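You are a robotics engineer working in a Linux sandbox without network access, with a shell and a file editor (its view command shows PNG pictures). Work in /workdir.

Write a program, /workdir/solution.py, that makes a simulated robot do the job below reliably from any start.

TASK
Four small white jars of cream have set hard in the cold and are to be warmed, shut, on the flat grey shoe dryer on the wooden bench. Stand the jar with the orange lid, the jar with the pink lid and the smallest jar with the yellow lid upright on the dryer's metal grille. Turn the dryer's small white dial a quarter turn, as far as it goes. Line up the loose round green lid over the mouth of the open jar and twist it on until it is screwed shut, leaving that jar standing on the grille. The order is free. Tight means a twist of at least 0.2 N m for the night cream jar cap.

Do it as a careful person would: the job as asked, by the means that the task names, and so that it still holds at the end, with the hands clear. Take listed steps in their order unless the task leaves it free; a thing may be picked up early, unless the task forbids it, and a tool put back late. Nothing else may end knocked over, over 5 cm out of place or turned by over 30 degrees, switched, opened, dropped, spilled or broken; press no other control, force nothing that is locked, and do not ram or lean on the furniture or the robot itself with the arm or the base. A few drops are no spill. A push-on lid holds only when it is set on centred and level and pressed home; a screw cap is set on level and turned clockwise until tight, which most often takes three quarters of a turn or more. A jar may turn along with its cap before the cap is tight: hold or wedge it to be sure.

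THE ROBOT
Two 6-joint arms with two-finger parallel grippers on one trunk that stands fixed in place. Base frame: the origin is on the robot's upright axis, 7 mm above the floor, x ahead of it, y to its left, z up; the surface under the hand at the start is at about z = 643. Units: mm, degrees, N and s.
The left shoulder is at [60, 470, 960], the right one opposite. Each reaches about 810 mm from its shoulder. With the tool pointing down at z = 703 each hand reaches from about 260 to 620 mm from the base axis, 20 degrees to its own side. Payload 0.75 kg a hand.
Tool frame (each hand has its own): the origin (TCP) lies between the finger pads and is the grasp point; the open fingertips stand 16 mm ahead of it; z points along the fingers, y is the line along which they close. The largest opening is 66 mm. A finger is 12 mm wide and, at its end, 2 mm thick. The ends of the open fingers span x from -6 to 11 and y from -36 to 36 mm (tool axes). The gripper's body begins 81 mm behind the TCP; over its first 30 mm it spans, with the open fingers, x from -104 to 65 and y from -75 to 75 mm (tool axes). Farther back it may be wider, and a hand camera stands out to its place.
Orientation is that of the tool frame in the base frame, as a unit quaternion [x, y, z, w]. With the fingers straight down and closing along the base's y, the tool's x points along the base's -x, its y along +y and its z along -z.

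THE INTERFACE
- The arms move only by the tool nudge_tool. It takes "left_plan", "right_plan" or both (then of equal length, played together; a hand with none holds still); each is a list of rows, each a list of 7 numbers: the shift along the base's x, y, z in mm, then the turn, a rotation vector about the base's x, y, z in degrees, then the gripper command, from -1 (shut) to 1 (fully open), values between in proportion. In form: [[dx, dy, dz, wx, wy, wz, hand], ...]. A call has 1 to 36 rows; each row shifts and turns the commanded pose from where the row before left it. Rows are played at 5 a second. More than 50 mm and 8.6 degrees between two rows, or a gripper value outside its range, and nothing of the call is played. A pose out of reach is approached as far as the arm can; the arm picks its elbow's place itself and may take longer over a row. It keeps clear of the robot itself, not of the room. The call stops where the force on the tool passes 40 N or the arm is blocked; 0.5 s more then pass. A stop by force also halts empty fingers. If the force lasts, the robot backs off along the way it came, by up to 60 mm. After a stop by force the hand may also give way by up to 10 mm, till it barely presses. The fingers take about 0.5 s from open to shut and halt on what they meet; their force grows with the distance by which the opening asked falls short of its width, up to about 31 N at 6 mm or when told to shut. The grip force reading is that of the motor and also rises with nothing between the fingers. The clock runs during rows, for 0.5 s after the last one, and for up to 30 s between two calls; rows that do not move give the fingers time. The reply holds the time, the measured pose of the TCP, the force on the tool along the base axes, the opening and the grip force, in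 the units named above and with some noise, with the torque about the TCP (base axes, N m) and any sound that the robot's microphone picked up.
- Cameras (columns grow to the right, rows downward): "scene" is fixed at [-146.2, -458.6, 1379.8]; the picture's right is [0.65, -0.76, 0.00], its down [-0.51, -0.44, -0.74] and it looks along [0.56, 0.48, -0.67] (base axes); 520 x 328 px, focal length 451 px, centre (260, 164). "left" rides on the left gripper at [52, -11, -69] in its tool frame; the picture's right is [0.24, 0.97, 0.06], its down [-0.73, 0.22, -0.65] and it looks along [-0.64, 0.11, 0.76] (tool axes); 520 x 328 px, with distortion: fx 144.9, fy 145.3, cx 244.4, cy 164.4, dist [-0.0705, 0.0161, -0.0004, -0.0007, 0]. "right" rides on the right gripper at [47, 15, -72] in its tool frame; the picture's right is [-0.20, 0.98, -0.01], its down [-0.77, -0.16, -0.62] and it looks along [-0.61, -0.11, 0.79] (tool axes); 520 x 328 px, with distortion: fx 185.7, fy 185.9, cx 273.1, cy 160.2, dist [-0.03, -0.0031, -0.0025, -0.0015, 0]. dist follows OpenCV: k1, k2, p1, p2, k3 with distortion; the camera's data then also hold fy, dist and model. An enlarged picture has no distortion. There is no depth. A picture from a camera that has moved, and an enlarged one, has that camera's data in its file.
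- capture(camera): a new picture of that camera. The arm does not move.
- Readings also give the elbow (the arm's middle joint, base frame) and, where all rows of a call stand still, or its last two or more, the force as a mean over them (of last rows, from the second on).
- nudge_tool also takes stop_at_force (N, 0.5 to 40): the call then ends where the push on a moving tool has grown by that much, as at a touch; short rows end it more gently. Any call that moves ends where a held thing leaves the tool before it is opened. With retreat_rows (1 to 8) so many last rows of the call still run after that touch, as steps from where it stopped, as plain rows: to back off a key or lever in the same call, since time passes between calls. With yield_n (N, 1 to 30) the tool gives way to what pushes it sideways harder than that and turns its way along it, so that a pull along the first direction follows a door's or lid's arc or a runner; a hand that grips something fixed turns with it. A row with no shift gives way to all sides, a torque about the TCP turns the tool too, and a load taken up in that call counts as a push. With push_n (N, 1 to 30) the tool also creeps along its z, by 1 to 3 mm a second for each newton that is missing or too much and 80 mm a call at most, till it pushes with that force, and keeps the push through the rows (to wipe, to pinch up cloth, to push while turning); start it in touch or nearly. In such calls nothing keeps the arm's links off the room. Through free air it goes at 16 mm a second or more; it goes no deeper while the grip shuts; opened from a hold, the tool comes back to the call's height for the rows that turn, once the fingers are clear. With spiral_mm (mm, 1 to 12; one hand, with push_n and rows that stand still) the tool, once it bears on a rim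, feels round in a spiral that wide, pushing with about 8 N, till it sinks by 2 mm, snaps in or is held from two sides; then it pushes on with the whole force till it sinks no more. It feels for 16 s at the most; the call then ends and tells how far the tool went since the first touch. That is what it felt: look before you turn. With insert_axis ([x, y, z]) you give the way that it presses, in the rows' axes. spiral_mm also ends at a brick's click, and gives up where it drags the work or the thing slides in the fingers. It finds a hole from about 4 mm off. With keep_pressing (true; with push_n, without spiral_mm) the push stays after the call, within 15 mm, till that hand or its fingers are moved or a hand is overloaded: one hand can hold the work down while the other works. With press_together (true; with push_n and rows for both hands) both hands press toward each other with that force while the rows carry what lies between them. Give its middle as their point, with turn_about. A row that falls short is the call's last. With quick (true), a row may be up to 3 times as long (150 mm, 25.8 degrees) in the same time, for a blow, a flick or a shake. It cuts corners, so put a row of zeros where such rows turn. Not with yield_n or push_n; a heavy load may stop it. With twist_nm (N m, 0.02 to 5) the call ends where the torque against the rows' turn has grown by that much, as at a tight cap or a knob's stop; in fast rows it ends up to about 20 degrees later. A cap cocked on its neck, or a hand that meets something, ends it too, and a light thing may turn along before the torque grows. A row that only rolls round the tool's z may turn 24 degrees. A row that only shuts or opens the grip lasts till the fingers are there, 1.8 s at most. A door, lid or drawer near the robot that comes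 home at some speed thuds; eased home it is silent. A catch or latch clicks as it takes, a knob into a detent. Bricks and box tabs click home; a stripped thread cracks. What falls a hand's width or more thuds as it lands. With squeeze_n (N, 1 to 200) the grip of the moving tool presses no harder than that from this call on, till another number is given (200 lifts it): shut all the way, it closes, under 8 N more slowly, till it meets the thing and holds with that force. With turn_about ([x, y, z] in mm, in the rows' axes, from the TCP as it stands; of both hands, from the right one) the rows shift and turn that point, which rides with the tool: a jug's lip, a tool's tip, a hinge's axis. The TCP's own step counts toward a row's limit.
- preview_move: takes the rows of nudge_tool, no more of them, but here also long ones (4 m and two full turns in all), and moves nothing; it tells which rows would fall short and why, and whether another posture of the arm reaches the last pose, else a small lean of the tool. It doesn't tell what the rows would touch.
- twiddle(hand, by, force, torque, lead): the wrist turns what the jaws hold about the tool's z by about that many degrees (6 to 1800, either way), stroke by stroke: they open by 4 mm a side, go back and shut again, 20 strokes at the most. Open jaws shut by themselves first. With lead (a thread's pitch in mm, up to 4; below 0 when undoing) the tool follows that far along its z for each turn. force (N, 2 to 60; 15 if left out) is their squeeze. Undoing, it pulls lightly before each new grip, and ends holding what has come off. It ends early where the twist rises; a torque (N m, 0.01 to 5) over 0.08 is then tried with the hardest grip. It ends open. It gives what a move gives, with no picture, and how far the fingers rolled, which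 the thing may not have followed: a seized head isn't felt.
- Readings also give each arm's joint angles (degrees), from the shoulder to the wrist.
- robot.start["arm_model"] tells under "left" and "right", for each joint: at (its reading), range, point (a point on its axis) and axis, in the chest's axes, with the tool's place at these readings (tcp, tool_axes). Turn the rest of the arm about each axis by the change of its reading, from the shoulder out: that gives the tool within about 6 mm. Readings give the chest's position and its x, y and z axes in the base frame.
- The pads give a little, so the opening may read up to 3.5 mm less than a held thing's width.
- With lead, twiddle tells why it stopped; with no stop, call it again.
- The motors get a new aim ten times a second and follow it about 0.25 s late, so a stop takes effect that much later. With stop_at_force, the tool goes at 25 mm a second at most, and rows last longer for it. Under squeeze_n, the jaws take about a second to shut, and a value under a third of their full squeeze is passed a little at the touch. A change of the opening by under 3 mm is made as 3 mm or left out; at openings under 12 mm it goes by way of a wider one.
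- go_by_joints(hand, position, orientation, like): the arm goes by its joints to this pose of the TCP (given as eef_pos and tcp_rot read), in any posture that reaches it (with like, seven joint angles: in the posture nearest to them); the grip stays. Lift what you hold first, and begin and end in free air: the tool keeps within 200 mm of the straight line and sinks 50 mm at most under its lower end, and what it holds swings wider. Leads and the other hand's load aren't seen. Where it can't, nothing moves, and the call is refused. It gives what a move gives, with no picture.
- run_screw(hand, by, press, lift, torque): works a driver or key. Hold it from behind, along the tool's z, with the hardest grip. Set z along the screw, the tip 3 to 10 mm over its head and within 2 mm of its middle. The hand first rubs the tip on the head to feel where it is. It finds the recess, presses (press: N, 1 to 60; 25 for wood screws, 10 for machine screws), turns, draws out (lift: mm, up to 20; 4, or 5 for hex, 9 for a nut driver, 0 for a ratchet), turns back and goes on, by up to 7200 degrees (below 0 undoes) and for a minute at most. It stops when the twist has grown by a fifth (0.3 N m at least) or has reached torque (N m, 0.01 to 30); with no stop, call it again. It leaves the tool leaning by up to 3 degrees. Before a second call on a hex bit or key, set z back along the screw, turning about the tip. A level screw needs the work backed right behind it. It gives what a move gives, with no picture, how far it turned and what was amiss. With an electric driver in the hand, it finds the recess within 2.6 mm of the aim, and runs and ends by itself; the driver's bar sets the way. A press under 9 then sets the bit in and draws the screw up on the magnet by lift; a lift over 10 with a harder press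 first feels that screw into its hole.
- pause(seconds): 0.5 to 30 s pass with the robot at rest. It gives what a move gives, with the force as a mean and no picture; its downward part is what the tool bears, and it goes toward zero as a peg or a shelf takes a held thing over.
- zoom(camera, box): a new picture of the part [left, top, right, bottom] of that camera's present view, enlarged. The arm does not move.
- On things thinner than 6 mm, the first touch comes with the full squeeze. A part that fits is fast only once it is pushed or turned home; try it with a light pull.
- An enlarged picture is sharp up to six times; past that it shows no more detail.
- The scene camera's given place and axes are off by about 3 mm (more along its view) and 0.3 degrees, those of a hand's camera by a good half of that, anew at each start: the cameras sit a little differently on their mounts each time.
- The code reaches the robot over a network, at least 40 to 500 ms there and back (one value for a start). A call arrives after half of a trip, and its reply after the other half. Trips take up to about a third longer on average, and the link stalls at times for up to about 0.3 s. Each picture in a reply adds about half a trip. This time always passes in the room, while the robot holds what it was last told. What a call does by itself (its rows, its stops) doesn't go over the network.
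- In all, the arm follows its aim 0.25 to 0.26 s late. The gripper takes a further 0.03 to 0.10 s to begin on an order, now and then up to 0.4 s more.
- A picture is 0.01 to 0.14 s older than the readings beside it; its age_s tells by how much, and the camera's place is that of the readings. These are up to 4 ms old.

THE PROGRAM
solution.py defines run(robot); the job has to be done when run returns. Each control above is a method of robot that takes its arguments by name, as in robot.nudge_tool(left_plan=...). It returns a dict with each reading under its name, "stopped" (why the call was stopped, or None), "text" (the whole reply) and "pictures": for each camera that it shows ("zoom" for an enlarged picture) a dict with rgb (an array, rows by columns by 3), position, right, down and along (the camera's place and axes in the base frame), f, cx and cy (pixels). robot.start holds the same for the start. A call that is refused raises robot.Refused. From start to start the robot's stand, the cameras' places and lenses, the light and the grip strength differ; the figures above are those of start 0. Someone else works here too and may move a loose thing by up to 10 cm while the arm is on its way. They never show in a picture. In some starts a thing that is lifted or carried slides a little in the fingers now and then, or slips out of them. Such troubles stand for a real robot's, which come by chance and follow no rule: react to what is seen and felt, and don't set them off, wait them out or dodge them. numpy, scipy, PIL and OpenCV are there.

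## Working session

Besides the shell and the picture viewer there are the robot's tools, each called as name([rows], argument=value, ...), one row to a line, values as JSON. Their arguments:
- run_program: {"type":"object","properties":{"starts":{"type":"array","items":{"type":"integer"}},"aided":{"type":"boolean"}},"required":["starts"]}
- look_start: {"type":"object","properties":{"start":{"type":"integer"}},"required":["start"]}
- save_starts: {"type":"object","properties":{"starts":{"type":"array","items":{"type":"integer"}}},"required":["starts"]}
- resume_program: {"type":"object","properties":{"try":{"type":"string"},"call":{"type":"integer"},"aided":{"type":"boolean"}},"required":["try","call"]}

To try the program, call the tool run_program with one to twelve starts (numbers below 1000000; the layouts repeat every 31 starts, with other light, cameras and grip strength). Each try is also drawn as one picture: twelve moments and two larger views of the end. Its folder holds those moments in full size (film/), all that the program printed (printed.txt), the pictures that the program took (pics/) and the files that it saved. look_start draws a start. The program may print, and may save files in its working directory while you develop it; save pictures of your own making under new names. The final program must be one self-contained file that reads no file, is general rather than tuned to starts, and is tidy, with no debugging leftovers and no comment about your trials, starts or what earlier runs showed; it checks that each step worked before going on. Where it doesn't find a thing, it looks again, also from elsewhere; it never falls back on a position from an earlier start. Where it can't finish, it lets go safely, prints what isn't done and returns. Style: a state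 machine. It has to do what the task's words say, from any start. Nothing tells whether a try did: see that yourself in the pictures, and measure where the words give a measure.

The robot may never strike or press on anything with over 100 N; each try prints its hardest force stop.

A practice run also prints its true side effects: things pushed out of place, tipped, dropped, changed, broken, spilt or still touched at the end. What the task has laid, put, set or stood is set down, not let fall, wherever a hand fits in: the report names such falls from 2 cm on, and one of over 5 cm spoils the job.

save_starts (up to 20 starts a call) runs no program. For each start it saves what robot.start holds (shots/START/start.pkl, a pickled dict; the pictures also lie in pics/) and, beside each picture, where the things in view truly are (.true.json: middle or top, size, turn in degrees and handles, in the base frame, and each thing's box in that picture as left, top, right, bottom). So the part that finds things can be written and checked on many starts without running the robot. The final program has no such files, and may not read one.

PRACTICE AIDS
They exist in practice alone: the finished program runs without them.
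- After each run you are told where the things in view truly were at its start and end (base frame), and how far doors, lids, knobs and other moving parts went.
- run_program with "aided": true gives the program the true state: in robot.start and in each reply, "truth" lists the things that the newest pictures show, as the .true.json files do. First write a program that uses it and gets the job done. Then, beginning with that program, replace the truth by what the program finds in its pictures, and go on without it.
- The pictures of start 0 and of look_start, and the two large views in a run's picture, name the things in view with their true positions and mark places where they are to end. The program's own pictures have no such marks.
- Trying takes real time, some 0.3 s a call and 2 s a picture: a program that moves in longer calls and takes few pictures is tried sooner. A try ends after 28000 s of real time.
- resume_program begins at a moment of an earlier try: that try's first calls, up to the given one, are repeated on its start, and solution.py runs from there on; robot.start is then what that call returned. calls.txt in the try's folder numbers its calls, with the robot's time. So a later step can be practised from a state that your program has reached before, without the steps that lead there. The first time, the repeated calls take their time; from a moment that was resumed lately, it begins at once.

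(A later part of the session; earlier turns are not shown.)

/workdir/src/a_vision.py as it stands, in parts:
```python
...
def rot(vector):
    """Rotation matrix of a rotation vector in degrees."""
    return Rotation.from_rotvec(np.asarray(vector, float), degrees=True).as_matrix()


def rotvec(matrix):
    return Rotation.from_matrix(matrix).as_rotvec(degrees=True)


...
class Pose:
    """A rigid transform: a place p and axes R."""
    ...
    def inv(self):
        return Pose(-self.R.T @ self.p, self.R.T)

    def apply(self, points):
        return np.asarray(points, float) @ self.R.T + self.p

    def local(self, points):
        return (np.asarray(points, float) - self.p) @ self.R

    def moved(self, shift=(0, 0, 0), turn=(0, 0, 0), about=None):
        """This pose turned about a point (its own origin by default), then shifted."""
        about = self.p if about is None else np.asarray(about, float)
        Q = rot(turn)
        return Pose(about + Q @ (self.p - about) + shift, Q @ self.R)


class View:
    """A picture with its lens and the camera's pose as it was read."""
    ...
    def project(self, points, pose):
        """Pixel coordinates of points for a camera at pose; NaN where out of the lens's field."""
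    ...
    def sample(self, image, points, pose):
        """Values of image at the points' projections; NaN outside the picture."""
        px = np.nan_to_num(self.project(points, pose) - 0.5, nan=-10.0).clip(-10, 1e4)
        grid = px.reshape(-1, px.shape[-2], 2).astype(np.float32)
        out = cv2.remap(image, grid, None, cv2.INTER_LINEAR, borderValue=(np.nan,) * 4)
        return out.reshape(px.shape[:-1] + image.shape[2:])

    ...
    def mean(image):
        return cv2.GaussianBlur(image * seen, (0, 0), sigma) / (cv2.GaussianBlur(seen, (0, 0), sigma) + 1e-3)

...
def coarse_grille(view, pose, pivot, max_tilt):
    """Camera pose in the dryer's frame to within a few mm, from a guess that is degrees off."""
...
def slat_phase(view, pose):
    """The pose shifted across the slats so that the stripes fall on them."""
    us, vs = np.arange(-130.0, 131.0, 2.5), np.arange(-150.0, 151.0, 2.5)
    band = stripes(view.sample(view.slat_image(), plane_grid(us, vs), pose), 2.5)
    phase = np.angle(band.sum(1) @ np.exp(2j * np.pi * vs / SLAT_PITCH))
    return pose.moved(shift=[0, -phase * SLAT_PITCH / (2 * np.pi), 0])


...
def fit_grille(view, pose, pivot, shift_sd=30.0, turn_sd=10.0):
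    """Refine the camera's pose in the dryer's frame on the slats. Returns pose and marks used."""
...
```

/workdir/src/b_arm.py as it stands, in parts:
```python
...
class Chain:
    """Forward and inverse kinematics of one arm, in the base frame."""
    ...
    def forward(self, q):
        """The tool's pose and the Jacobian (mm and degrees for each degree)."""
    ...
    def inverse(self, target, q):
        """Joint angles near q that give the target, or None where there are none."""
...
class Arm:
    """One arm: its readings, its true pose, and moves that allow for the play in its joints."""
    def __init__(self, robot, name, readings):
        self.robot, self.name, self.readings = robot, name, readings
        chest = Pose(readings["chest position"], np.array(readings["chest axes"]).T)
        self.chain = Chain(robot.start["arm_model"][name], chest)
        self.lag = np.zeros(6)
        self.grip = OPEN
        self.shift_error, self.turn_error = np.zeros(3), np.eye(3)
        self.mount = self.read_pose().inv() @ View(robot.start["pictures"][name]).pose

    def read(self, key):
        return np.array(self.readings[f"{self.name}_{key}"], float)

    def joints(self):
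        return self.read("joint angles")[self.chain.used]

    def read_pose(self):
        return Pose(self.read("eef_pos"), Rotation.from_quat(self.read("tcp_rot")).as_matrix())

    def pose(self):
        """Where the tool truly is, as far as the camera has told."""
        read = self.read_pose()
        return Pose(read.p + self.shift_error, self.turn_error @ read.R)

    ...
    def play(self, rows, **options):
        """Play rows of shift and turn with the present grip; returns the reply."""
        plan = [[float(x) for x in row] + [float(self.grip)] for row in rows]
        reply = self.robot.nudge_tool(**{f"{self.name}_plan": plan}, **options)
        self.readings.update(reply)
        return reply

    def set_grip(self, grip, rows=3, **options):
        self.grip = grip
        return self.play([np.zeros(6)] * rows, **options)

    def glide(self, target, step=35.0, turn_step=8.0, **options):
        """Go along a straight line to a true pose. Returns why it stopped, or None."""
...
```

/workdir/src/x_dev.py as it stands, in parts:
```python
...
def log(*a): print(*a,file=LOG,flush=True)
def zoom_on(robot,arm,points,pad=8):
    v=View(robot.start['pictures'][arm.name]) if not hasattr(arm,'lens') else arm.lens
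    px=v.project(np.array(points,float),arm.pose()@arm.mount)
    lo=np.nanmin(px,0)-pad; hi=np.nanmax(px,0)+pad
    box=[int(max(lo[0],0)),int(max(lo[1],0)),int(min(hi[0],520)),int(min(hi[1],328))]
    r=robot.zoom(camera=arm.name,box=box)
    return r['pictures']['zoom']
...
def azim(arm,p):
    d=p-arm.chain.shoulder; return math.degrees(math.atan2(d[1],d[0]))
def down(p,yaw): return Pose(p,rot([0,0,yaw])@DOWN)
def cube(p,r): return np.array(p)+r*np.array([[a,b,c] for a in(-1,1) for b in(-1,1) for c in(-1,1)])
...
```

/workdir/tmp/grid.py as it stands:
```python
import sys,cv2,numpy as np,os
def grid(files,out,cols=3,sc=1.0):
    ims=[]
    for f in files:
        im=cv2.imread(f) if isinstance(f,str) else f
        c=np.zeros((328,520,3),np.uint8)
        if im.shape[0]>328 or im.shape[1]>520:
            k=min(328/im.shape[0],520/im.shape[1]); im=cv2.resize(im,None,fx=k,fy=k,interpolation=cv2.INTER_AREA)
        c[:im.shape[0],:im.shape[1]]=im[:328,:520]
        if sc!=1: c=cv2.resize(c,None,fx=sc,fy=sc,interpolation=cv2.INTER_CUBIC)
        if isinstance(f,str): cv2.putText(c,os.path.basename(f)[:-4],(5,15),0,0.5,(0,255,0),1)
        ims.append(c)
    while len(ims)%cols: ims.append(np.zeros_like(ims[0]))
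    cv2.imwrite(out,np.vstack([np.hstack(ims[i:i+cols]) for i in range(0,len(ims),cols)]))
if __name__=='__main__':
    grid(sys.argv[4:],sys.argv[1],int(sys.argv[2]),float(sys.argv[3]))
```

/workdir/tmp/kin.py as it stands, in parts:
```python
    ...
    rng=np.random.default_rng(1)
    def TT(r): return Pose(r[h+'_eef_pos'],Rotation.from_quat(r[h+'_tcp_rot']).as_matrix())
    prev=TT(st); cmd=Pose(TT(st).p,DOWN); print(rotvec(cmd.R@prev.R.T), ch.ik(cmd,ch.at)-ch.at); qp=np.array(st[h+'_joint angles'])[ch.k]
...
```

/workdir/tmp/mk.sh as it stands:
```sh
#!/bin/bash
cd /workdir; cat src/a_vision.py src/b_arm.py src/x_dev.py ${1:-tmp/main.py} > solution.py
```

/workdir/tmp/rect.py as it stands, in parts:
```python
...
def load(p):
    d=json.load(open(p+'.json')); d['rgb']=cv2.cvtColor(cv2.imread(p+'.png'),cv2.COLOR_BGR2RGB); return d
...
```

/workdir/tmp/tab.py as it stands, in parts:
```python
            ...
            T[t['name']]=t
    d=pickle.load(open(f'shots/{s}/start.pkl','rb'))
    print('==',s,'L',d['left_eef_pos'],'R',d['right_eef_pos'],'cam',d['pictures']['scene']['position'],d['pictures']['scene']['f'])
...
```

run_program(starts=[8], aided=true)

```text
start 8: the program ran to its end; ended at 35 s after 39 calls; force stops 0; side effects: none; picture: runs/006_start8/film.png
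truly, at the start (base frame, mm): chest rub jar middle [319.0, -598.0, 682.0], turned 137.0 degrees; shoe dryer grille top [615.0, -439.0, 707.0], turned -130.0 degrees; lip balm jar middle [405.0, -664.0, 671.0], turned 156.0 degrees; face cream jar middle [656.0, -218.0, 681.0], turned 138.0 degrees; shoe dryer dial middle [412.0, -511.0, 756.0], turned to 0.0 degrees (shut 0.0, open 90.0); night cream jar middle [593.0, -317.0, 734.0], turned 140.0 degrees; night cream jar cap middle [484.0, -447.0, 713.0], turned 140.0 degrees; chest rub jar cap middle [319.0, -598.0, 705.0], turned 137.0 degrees; lip balm jar cap middle [405.0, -664.0, 683.0], turned 156.0 degrees; shoe dryer middle [592.0, -466.0, 702.0], turned -130.0 degrees; shoe polisher switch middle [244.0, -742.0, 747.0], slid to -0.0 (shut 0.0, open 12.0)
truly, at the end (base frame, mm): shoe dryer grille top [615.0, -439.0, 707.0], turned -130.0 degrees; lip balm jar middle [405.0, -664.0, 671.0], turned 156.0 degrees; face cream jar middle [656.0, -218.0, 681.0], turned 138.0 degrees; shoe dryer dial middle [412.0, -511.0, 756.0], turned to 0.0 degrees (shut 0.0, open 90.0); night cream jar middle [593.0, -317.0, 734.0], turned 140.0 degrees; night cream jar cap middle [484.0, -447.0, 713.0], turned 140.0 degrees; shoe dryer middle [592.0, -466.0, 702.0], turned -130.0 degrees; lip balm jar cap middle [405.0, -664.0, 683.0], turned 156.0 degrees; face cream jar cap middle [656.0, -218.0, 703.0], turned 138.0 degrees; shoe dryer cord middle [599.0, -769.0, 713.0]; rubber duck middle [842.0, -384.0, 694.0], turned 127.0 degrees; shoe dryer plug middle [608.0, -797.0, 857.0], turned -130.0 degrees; shoe polisher middle [239.0, -868.0, 757.0], turned -130.0 degrees
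truly, parts that move: shoe dryer dial turns from 0 (shut) to 90 (open) degrees: 0 at the start, 0 to 0 on the way, 0 at the end; shoe polisher switch slides from 0 (shut) to 12 (open) mm: -0 at the start, -0 to -0 on the way, -0 at the end
```

```bash
cd /workdir; cat runs/006_start8/log.txt; python3 tmp/grid.py tmp/g.png 3 1 runs/006_start8/pics/*_zoom.png
```

```text
go [ 543.3 -431.1  827. ] first [-2.4  0.1 -7.2] left [0.5 0.8 1.5] [-0.1 -0.2 -0.2] dt 5.0
register 246 17 [-3.5 -1.2  1.3] [-1.6  2.   3.1]
go [ 593. -317.  811.] first [-1.1 -3.1  0.8] left [-1.2  0.3  0.8] [-0.1  0.4 -0.4] dt 5.0
register 202 11 [ 1.  -1.3 -0.3] [-0.3 -0.4 -0.2]
go [ 412. -511.  815.] first [ 4.   1.9 14.9] left [ 0.5  0.3 -0.3] [-0.  -0.2 -0. ] dt 3.9
no grille
go [ 484. -447.  769.] first [-4.4  0.1 -0.9] left [-0.9 -0.9 -1.6] [-0.   0.3 -0.4] dt 4.9
register 234 12 [-1.5  2.6 -0. ] [0.6 0.4 0.6]
```

View /workdir/tmp/g.png

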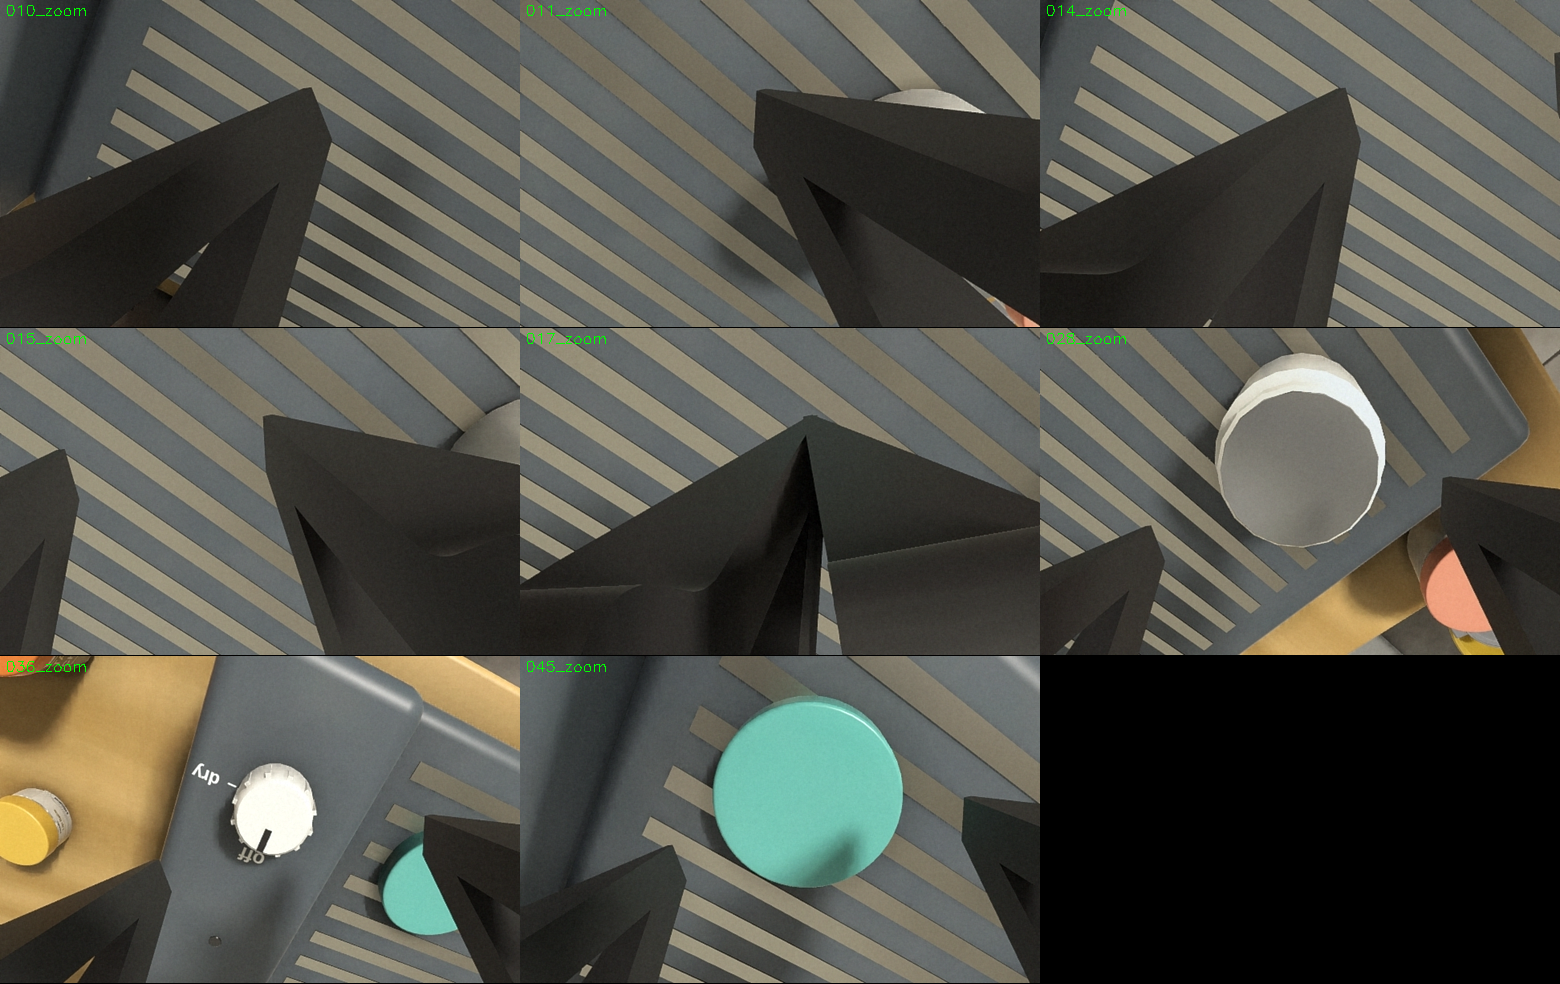

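```bash
cd /workdir; cat > tmp/main.py <<'E'
def run(robot):
    rd=dict(robot.start); arms={h:Arm(robot,h,rd) for h in('left','right')}
    T={t['name']:t for t in robot.start['truth']}
    g=T['shoe dryer grille']; D=Pose(g['top'],rot([0,0,g['yaw']]))
    arm=min(arms.values(),key=lambda a:np.linalg.norm(a.chain.shoulder-D.p))
    out=[]; rng=np.random.default_rng(0)
    for uv in ([150,-110],[40,-20]):
        p=D.apply([*uv,100]); arm.glide(down(p,azim(arm,p)))
        q0=arm.chain.inverse(arm.read_pose(),arm.joints()); c=np.zeros(6); seq=[]
        amp=np.array([.6,2.2,1.2,.6,.9,1.0])
        tri=np.r_[np.linspace(0,1,7)[1:],np.linspace(1,-1,13)[1:],np.linspace(-1,1,13)[1:],np.linspace(1,0,7)[1:]]
        for k in tri:
            c2=amp*k*[1,1,-1,1,1,1]
            A=arm.chain.forward(q0+c)[0]; B=arm.chain.forward(q0+c2)[0]
            arm.play([np.r_[B.p-A.p,rotvec(B.R@A.R.T)],np.zeros(6)]); c=c2
            q=arm.chain.inverse(arm.read_pose(),arm.joints())
            seq.append(np.r_[c,q-q0,arm.read('force'),arm.read('moment')])
        out.append(np.array(seq))
    pickle.dump(out,open('steps.pkl','wb'))
    fing=[]
    for gr in (1,0.2,-0.5):
        arm.set_grip(gr,5); w=float(arm.read('width'))
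        fing.append((w,arm.read_pose().p,arm.read_pose().R,zoom_on(robot,arm,arm.pose().apply(np.vstack([cube([0,s*w/2,4],14) for s in(-1,1)])))))
    pickle.dump(fing,open('fing.pkl','wb'))
E
tmp/mk.sh
```

```text
(no output)
```

run_program(starts=[8,5], aided=true)

```text
start 8: the program ran to its end; ended at 79 s after 80 calls; force stops 0; side effects: none; picture: runs/007_start8/film.png
truly, at the start (base frame, mm): chest rub jar middle [319.0, -598.0, 682.0], turned 137.0 degrees; shoe dryer grille top [615.0, -439.0, 707.0], turned -130.0 degrees; lip balm jar middle [405.0, -664.0, 671.0], turned 156.0 degrees; face cream jar middle [656.0, -218.0, 681.0], turned 138.0 degrees; shoe dryer dial middle [412.0, -511.0, 756.0], turned to 0.0 degrees (shut 0.0, open 90.0); night cream jar middle [593.0, -317.0, 734.0], turned 140.0 degrees; night cream jar cap middle [484.0, -447.0, 713.0], turned 140.0 degrees; chest rub jar cap middle [319.0, -598.0, 705.0], turned 137.0 degrees; lip balm jar cap middle [405.0, -664.0, 683.0], turned 156.0 degrees; shoe dryer middle [592.0, -466.0, 702.0], turned -130.0 degrees; shoe polisher switch middle [244.0, -742.0, 747.0], slid to -0.0 (shut 0.0, open 12.0)
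truly, at the end (base frame, mm): chest rub jar middle [319.0, -598.0, 682.0], turned 137.0 degrees; shoe dryer grille top [615.0, -439.0, 707.0], turned -130.0 degrees; face cream jar middle [656.0, -218.0, 681.0], turned 138.0 degrees; shoe dryer dial middle [412.0, -511.0, 756.0], turned to 0.0 degrees (shut 0.0, open 90.0); night cream jar middle [593.0, -317.0, 734.0], turned 140.0 degrees; shoe dryer middle [592.0, -466.0, 702.0], turned -130.0 degrees; night cream jar cap middle [484.0, -447.0, 713.0], turned 140.0 degrees; face cream jar cap middle [656.0, -218.0, 703.0], turned 138.0 degrees; chest rub jar cap middle [319.0, -598.0, 705.0], turned 137.0 degrees; rubber duck middle [842.0, -384.0, 694.0], turned 127.0 degrees; shoe dryer cord middle [599.0, -769.0, 713.0]; shoe dryer plug middle [608.0, -797.0, 857.0], turned -130.0 degrees
truly, parts that move: shoe dryer dial turns from 0 (shut) to 90 (open) degrees: 0 at the start, 0 to 0 on the way, 0 at the end; shoe polisher switch slides from 0 (shut) to 12 (open) mm: -0 at the start, -0 to -0 on the way, -0 at the end

start 5: the program ran to its end; ended at 78 s after 80 calls; force stops 0; side effects: none; picture: runs/007_start5/film.png
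truly, at the start (base frame, mm): chest rub jar middle [632.0, 297.0, 684.0], turned -129.0 degrees; shoe dryer grille top [511.0, 604.0, 708.0], turned -47.0 degrees; lip balm jar middle [701.0, 376.0, 673.0], turned -134.0 degrees; face cream jar middle [304.0, 670.0, 683.0], turned -146.0 degrees; shoe dryer dial middle [558.0, 394.0, 757.0], turned to 0.0 degrees (shut 0.0, open 90.0); night cream jar middle [387.0, 597.0, 735.0], turned -137.0 degrees; night cream jar cap middle [504.0, 474.0, 714.0], turned -137.0 degrees; shoe dryer middle [535.0, 579.0, 703.0], turned -47.0 degrees; face cream jar cap middle [304.0, 670.0, 705.0], turned -146.0 degrees; chest rub jar cap middle [632.0, 297.0, 707.0], turned -129.0 degrees; lip balm jar cap middle [701.0, 376.0, 685.0], turned -134.0 degrees
truly, at the end (base frame, mm): chest rub jar middle [632.0, 297.0, 684.0], turned -129.0 degrees; shoe dryer grille top [511.0, 604.0, 708.0], turned -47.0 degrees; lip balm jar middle [701.0, 376.0, 673.0], turned -134.0 degrees; face cream jar middle [304.0, 670.0, 683.0], turned -146.0 degrees; shoe dryer dial middle [558.0, 394.0, 757.0], turned to 0.0 degrees (shut 0.0, open 90.0); night cream jar middle [387.0, 597.0, 735.0], turned -137.0 degrees; shoe dryer middle [535.0, 579.0, 703.0], turned -47.0 degrees; night cream jar cap middle [504.0, 474.0, 714.0], turned -137.0 degrees; face cream jar cap middle [304.0, 670.0, 705.0], turned -146.0 degrees; lip balm jar cap middle [701.0, 376.0, 685.0], turned -134.0 degrees; chest rub jar cap middle [632.0, 297.0, 707.0], turned -129.0 degrees; rubber duck middle [514.0, 857.0, 696.0], turned -159.0 degrees; shoe dryer cord middle [837.0, 548.0, 714.0]; shoe dryer plug middle [866.0, 554.0, 858.0], turned -47.0 degrees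; shoe polisher switch middle [767.0, 200.0, 748.0], slid to -0.0 (shut 0.0, open 12.0)
truly, parts that move: shoe dryer dial turns from 0 (shut) to 90 (open) degrees: 0 at the start, 0 to 0 on the way, 0 at the end; shoe polisher switch slides from 0 (shut) to 12 (open) mm: -0 at the start, -0 to -0 on the way, -0 at the end
```

```bash
cd /workdir; python3 -c "import matplotlib; print(matplotlib.__version__)"; cat > tmp/pl.py <<'E'
import pickle,numpy as np,cv2
rows=[]
for s in (8,5):
    for seq in pickle.load(open(f'runs/007_start{s}/steps.pkl','rb')):
        ims=[]
        for j in range(6):
            im=np.full((240,240,3),255,np.uint8); a=np.abs(seq[:,j]).max()*1.05
            pts=np.c_[120+seq[:,j]/a*120,120-(seq[:,6+j]-(seq[:,6+j].max()+seq[:,6+j].min())/2)/a*120].astype(int)
            cv2.polylines(im,[pts],False,(200,0,0))
            for p in pts: cv2.circle(im,tuple(map(int,p)),2,(0,0,200),-1)
            cv2.rectangle(im,(0,0),(239,239),(0,0,0)); cv2.putText(im,f'j{j+1} +-{a/1.05:.1f} db {(2*a/1.05-np.ptp(seq[6:,6+j]))/2:.2f}',(5,15),0,.5,(0,0,0))
            ims.append(im)
        rows.append(np.hstack(ims))
cv2.imwrite('tmp/g.png',np.vstack(rows))
E
python3 tmp/pl.py
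```

```text
Traceback (most recent call last):
  File "<string>", line 1, in <module>
    import matplotlib; print(matplotlib.__version__)
    ^^^^^^^^^^^^^^^^^
ModuleNotFoundError: No module named 'matplotlib'
```

View /workdir/tmp/g.png

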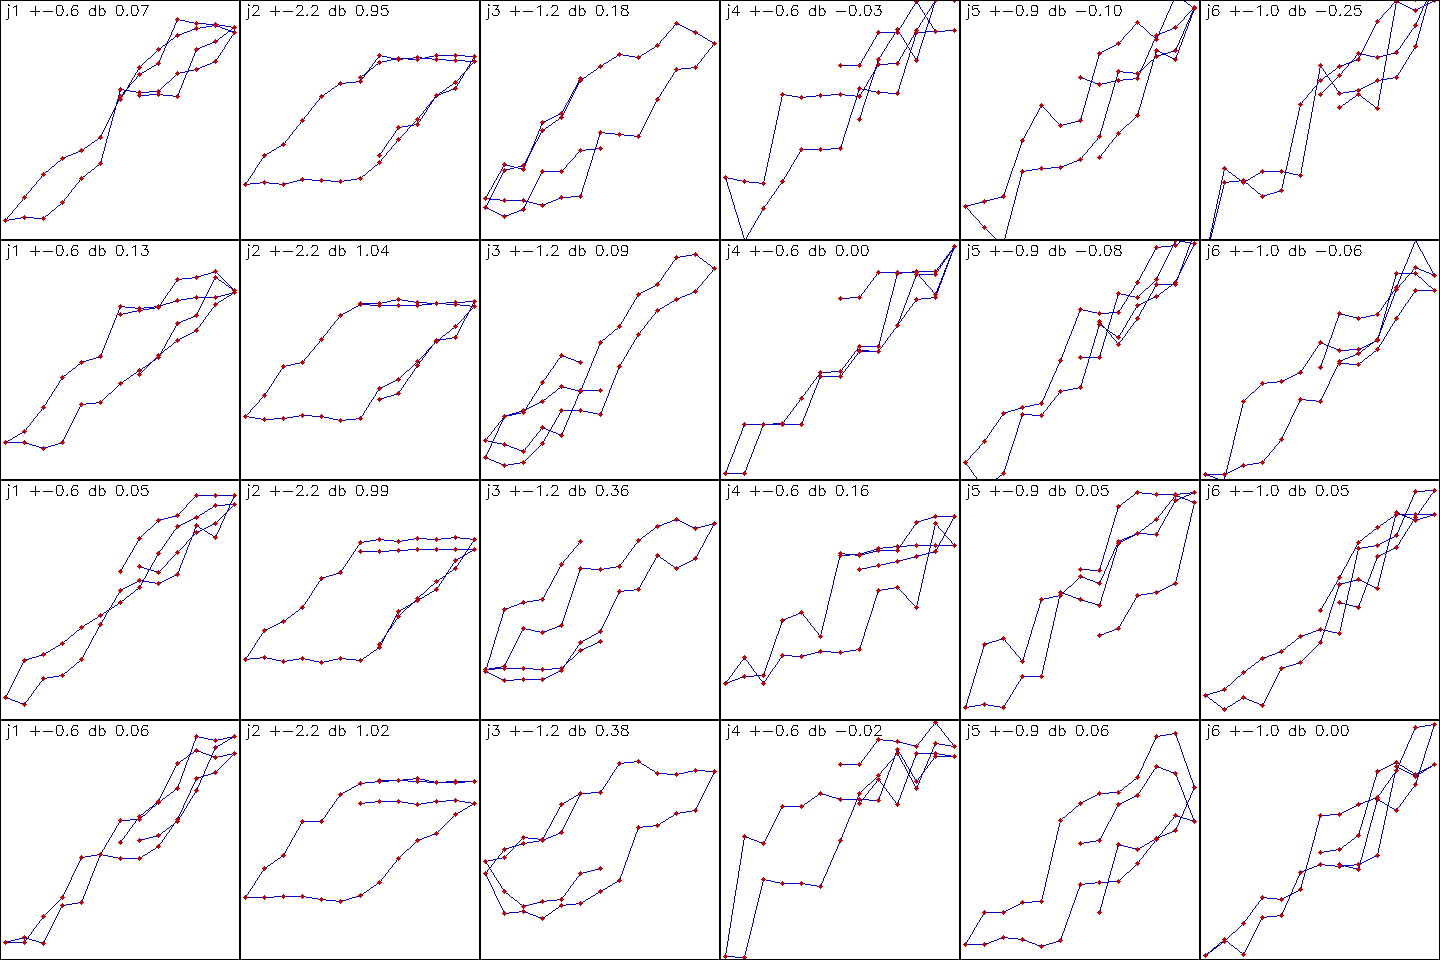

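```bash
cd /workdir; cat > tmp/fing.py <<'E'
import sys,pickle; sys.path.insert(0,'src')
from a_vision import *
np.set_printoptions(precision=2,suppress=True,linewidth=200)
ims=[]
for s in (8,5):
    for w,p,R,pic in pickle.load(open(f'runs/007_start{s}/fing.pkl','rb')):
        v=View(pic); m=Pose(p,R).inv()@v.pose
        # flatten on to the plane z=16 of the tool
        ys=np.arange(-50,50,.125); xs=np.arange(25,-25,-.125)
        Y,X=np.meshgrid(ys,xs); P=np.stack([X,Y,0*X+16],-1)
        im=np.nan_to_num(v.sample(v.rgb.astype('f4'),P,m)); im=(255*(im/255)**.6).astype('u1')[...,::-1].copy()
        for y in(-w/2,w/2):
            for x in(-6,6): cv2.drawMarker(im,(int((y+50)*8),int((25-x)*8)),(0,0,255),cv2.MARKER_CROSS,10)
        cv2.putText(im,f'{s} w={w} {m.p}',(5,15),0,.5,(0,255,0)); ims.append(im)
cv2.imwrite('tmp/g.png',np.vstack([np.hstack([ims[i],ims[i+3]]) for i in range(3)]))
E
python3 tmp/fing.py
```

```text
(no output)
```

View /workdir/tmp/g.png

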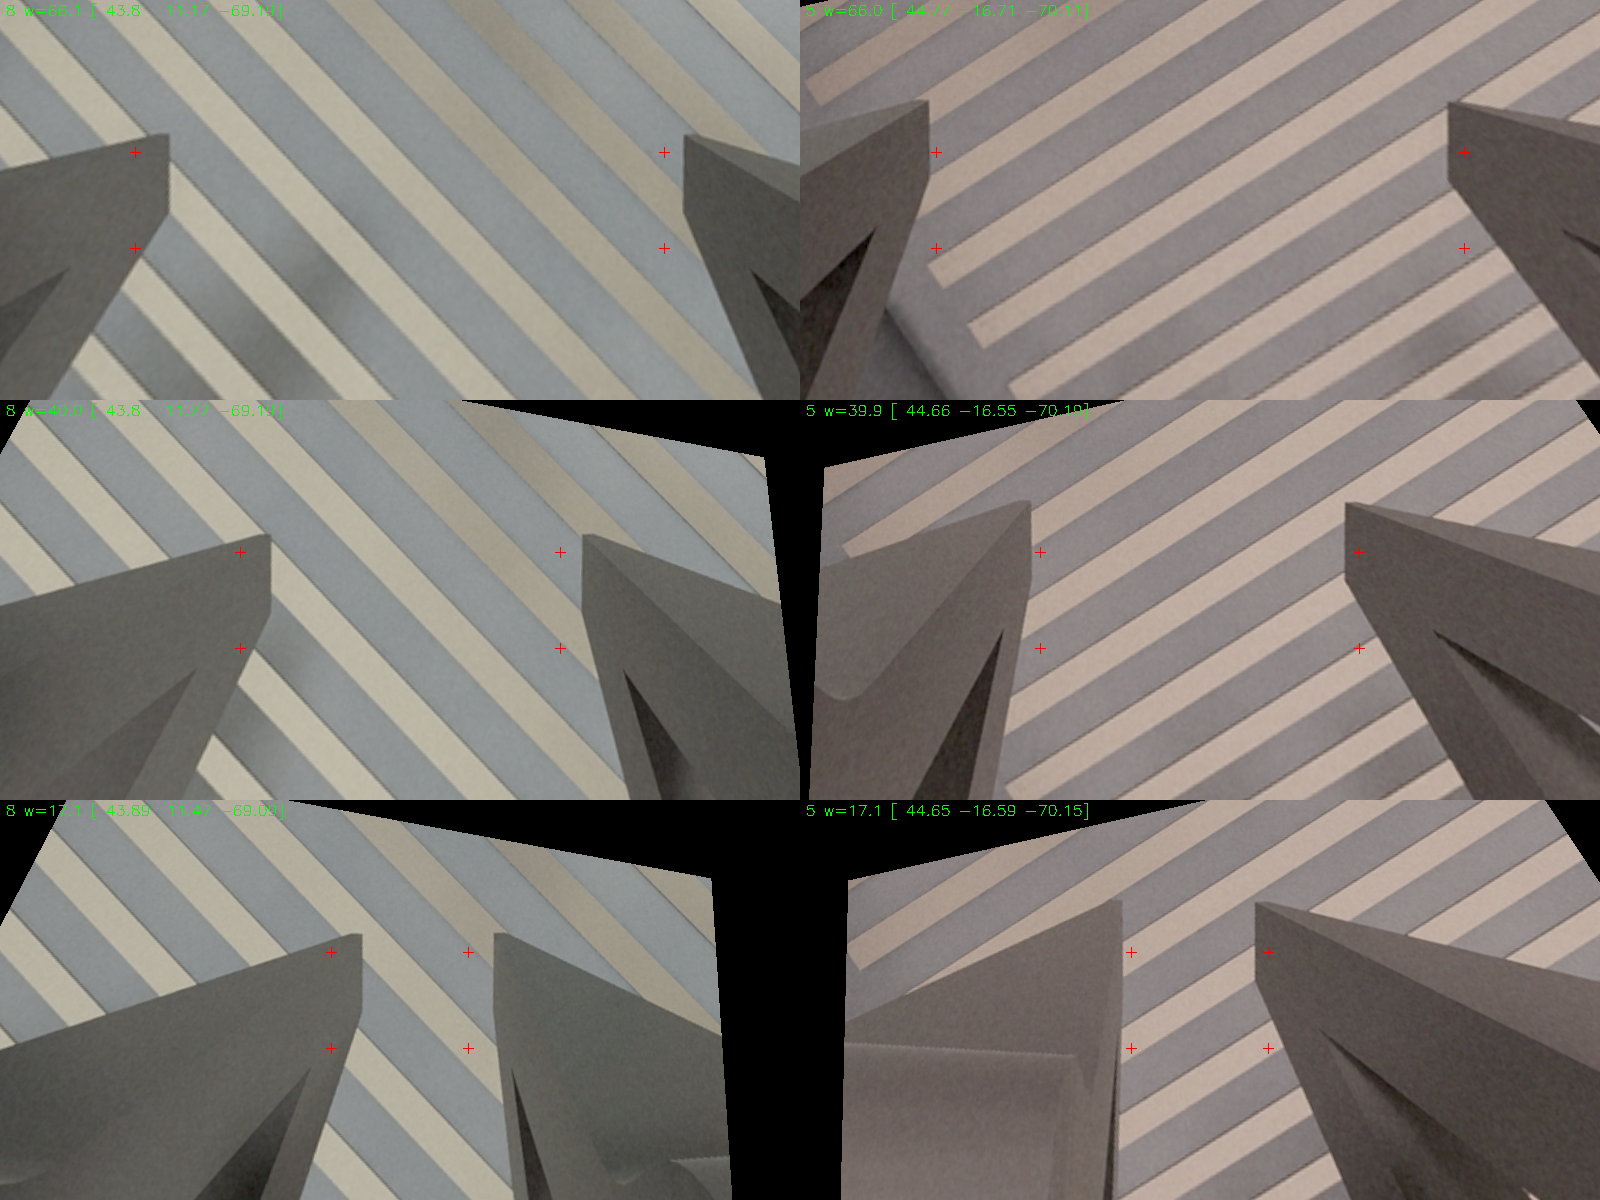

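```bash
cd /workdir; cat >> src/a_vision.py <<'E'


def pick(image, px):
    """Values of image at pixel coordinates; NaN outside the picture."""
    grid = np.nan_to_num(px - 0.5, nan=-10.0).clip(-10, 1e4).reshape(-1, px.shape[-2], 2).astype(np.float32)
    out = cv2.remap(image, grid, None, cv2.INTER_LINEAR, borderValue=(np.nan,) * 4)
    return out.reshape(px.shape[:-1] + image.shape[2:])


def edge_offsets(image, px, normals, reach, least):
    """How far along each normal image falls most steeply; NaN where it falls by less than least."""
    t = np.arange(-reach - 3.0, reach + 3.01, 0.5)
    along = normals[:, ::-1] * [1, -1]
    lines = px[:, None, None] + t[:, None] * normals[:, None, None] + np.array([-1.0, 0, 1.0])[:, None, None] * along[:, None, None]
    profiles = pick(image, lines).mean(1)
    kernel = np.array([1, 2, 3, 4, 4, 3, 0, -3, -4, -4, -3, -2, -1]) / 17.0
    fall = np.nan_to_num(np.lib.stride_tricks.sliding_window_view(profiles, len(kernel), -1) @ kernel)
    i = fall.argmax(1).clip(1, fall.shape[1] - 2)
    a, b, c = (fall[np.arange(len(i)), i + k] for k in (-1, 0, 1))
    offset = (i + (0.5 * (a - c) / np.minimum(a - 2 * b + c, -1e-9)).clip(-1, 1)) * 0.5 - reach
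    return np.where((b > least) & (b >= a) & (b >= c), offset, np.nan)


def fit_outline(image, outline, x, spread, reaches, least):
    """Fit the parameters x of outline(x) -> (pixels, outward normals) to where image falls off.

    Returns them, and for each point of the outline how many pixels its edge lies off (NaN: none seen).
    """
    guess = x = np.array(x, float)
    for reach in reaches:
        px, normals = outline(x)
        offsets = edge_offsets(image, px, normals, reach, least)
        seen = np.isfinite(offsets)
        if seen.sum() < 10:
            return x, np.full(len(px), np.nan)
        edges = px + normals * offsets[:, None]

        def misses(x):
            return np.nan_to_num(((edges - outline(x)[0]) * normals).sum(1)[seen], nan=50.0)

        x = least_squares(lambda x: np.r_[misses(x), (x - guess) / spread], x,
                          loss="cauchy", f_scale=max(0.5, reach / 6), max_nfev=15).x
    return x, ((edges - outline(x)[0]) * normals).sum(1)


def edge_pixels(view, camera, points, tangents, inner):
    """Pixels of points on an outline, and its normals there, pointing away from the inner points."""
    px = view.project(points, camera)
    normals = (view.project(points + 0.2 * tangents, camera) - px)[:, ::-1] * [1, -1]
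    normals /= np.linalg.norm(normals, axis=1, keepdims=True) + 1e-12
    return px, normals * np.sign(((px - view.project(inner, camera)) * normals).sum(1))[:, None]
E
cat > tmp/fing2.py <<'E'
import sys,pickle; sys.path.insert(0,'src')
from a_vision import *
np.set_printoptions(precision=3,suppress=True,linewidth=200)
def model(w,g):
    x0,z0,hw,a,b,c,th,dw=g
    P=[];T=[];I=[]
    for s in(-1,1):
        h=s*(w+dw)/2; inner=np.array([x0,h+s*3,z0-8])
        for o,d,ts in (([x0,h,z0],[1,0,0],np.linspace(-3.8,3.8,12)),([x0-hw,h,z0],[-a,0,-1],np.linspace(2,20,12)),([x0+hw,h+s*th,z0],[b,s*c,-1],np.linspace(1,12,12))):
            for t in ts: P.append(np.array(o)+t*np.array(d)); T.append(d); I.append(inner)
    return np.array(P),np.array(T,float),np.array(I)
def coarse(v,m,w,g,image):
    P,T,I=model(w,g); best=[]
    sm=cv2.GaussianBlur(image,(0,0),v.f[0]/160)
    _,n=edge_pixels(v,m,P,T,I); d=v.f[0]/100*1.0
    G=np.stack(np.meshgrid(np.arange(-10,10.1,1),np.arange(-8,8.1,1),np.arange(-9,9.1,1.5)),-1).reshape(-1,3)
    px=v.project(P[None]-G[:,None],m)
    sc=np.nan_to_num(np.tanh((pick(sm,px-n*d)-pick(sm,px+n*d))/0.3)).mean(1)
    return G[sc.argmax()],sc.max()
data=[]
for s in (8,5):
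    for w,p,R,pic in pickle.load(open(f'runs/007_start{s}/fing.pkl','rb')):
        v=View(pic); data.append((s,w,v,Pose(p,R).inv()@v.pose))
g=np.array([0,16,4.9,0.3,0.3,0.7,2,0])
# first guess of the slopes from one picture
def dark(v): return -v.log.mean(2)
best=max(((coarse(data[0][2],data[0][3],data[0][1],[0,16,4.9,a,.3,c,2,0],dark(data[0][2]))[1],a,c) for a in (0,.1,.2,.3,.4) for c in (.3,.6,.9,1.2,1.5)))
print(best); g[3]=best[1]; g[5]=best[2]
X={s:coarse(v,m,w,g,dark(v))[0] for s,w,v,m in data[::3]}; print(X)
for reach in (10,6,3,2):
    E=[]
    for s,w,v,m in data:
        px,n=edge_pixels(v,m.moved(X[s]),*model(w,g)); o=edge_offsets(dark(v),px,n,reach,.15); E.append((px+n*o[:,None],n))
    def res(y):
        gg=np.r_[0,16,y[:6]]; r=[]
        for (s,w,v,m),(e,n) in zip(data,E):
            x=y[6:9] if s==8 else y[9:12]
            r.append(np.nan_to_num(((e-v.project(model(w,gg)[0],m.moved(x)))*n).sum(1)))
        return np.concatenate(r)
    y=least_squares(res,np.r_[g[2:],X[8],X[5]],loss='cauchy').x; g=np.r_[0,16,y[:6]]; X={8:y[6:9],5:y[9:12]}
    print(g,X,np.median(np.abs(res(y))),np.abs(res(y)).max())
A={'left':[],'right':[]}
for s in range(40):
    d=pickle.load(open(f'shots/{s}/start.pkl','rb'))
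    for h in A:
        v=View(d['pictures'][h]); m=Pose(d[h+'_eef_pos'],Rotation.from_quat(d[h+'_tcp_rot']).as_matrix()).inv()@v.pose
        x,sc=coarse(v,m,66,g,dark(v))
        x,o=fit_outline(dark(v),lambda x:edge_pixels(v,m.moved(x),*model(66,g)),x,10,(3,2),.15)
        if (np.abs(o)<.7).mean()>.75: A[h].append(x)
for h in A: a=np.array(A[h]); print(h,len(a),a.mean(0),a.std(0),np.abs(a-a.mean(0)).max(0))
E
python3 tmp/fing2.py
```

```text
(np.float32(0.9710259), 0.2, 0.3)
{8: array([-2. , -3. , -1.5]), 5: array([-6.,  1., -3.])}
[ 0.    16.     4.953  0.138  0.219  0.415  2.482  0.029] {8: array([-2.004, -3.06 , -2.53 ]), 5: array([-6.613,  1.285, -1.682])} 0.29517218031735803 8.824451287053474
[ 0.    16.     4.962  0.147  0.208  0.417  2.209  0.024] {8: array([-2.058, -3.066, -2.553]), 5: array([-6.606,  1.287, -1.644])} 0.31985912141650397 5.701495095459714
[ 0.    16.     4.968  0.144  0.203  0.427  2.225 -0.066] {8: array([-2.12 , -3.077, -2.424]), 5: array([-6.681,  1.291, -1.494])} 0.28096795626556126 2.7155121278306904
[ 0.    16.     4.97   0.136  0.204  0.424  2.286 -0.113] {8: array([-2.116, -3.082, -2.381]), 5: array([-6.707,  1.299, -1.391])} 0.25617993120567906 1.9991782323030622
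left 35 [-4.901 -0.873  0.65 ] [1.639 0.853 1.556] [3.775 2.404 3.396]
right 26 [-2.539 -1.354 -0.559] [1.567 1.229 1.879] [3.789 2.953 4.161]
```

```bash
cd /workdir; cat > tmp/he.py <<'E'
import sys,pickle; sys.path.insert(0,'src')
exec(open('src/a_vision.py').read()+open('src/b_arm.py').read())
np.set_printoptions(precision=2,suppress=True,linewidth=200)
for s in [0,5,8]:
    log=pickle.load(open(f'runs/005_start{s}/log.pkl','rb')); h=log[0]['h']; st=log[0]['start']
    ch=Chain(st['arm_model'][h],Pose(st['chest position'],np.array(st['chest axes']).T))
    g=[t for t in st['truth'] if t['name']=='shoe dryer grille'][0]; D=Pose(g['top'],rot([0,0,g['yaw']]))
    obs=[]
    for e in log[2:]:
        r=e['read']; T=Pose(r[h+'_eef_pos'],Rotation.from_quat(r[h+'_tcp_rot']).as_matrix())
        v=View(e['cap']); c0=D.inv()@v.pose; piv=D.local(T.p)
        c=fit_grille(v,slat_phase(v,coarse_grille(v,c0,piv,8.0)),piv)[0]
        obs.append((ch.inverse(T,np.array(r[h+'_joint angles'])[ch.used]),D@c@v.pose.inv()@T))
    def res(x,pr=1):
        o=[]
        for q,Tt in obs:
            F=ch.forward(q+x[:6])[0].moved(x[6:9],x[15:18])@Pose(-x[9:12],rot(x[12:15]))
            o.append(np.r_[F.p-Tt.p,rotvec(F.R@Tt.R.T)*4])
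        return np.r_[np.concatenate(o),x[:6]*.1,x[6:9]*.03,x[9:12]*[.01,.01,.3],x[12:15]*1,x[15:18]*[1,1,.7]] if pr else np.array(o)
    x=least_squares(res,np.zeros(18)).x
    print(s,'dq',x[:6],'base',x[6:9],x[15:],'mount',x[9:12],x[12:15],'rms',res(x,0).std(0))
E
python3 tmp/he.py
```

```text
0 dq [ 1.22  0.11 -0.34 -3.89  1.08  0.4 ] base [-1.45  2.86 -1.54] [-0.15 -0.32  0.07] mount [-0.36  0.18  0.01] [0.13 0.09 0.  ] rms [0.16 0.18 0.37 0.07 0.31 0.08]
5 dq [ 0.57 -0.12  0.2  -0.2  -0.61 -1.03] base [-5.28  0.85  0.17] [-0.19 -0.24  0.03] mount [ 3.23 -1.04  0.1 ] [-0.11 -0.    0.01] rms [0.24 0.18 0.14 0.23 0.22 0.12]
8 dq [ 0.07 -0.22 -0.09 -1.12  2.47 -2.04] base [ 4.49  5.71 -0.98] [-0.2   0.04  0.35] mount [-1.11  2.99  0.01] [ 0.18 -0.05 -0.02] rms [0.18 0.29 0.14 0.25 0.19 0.12]
```

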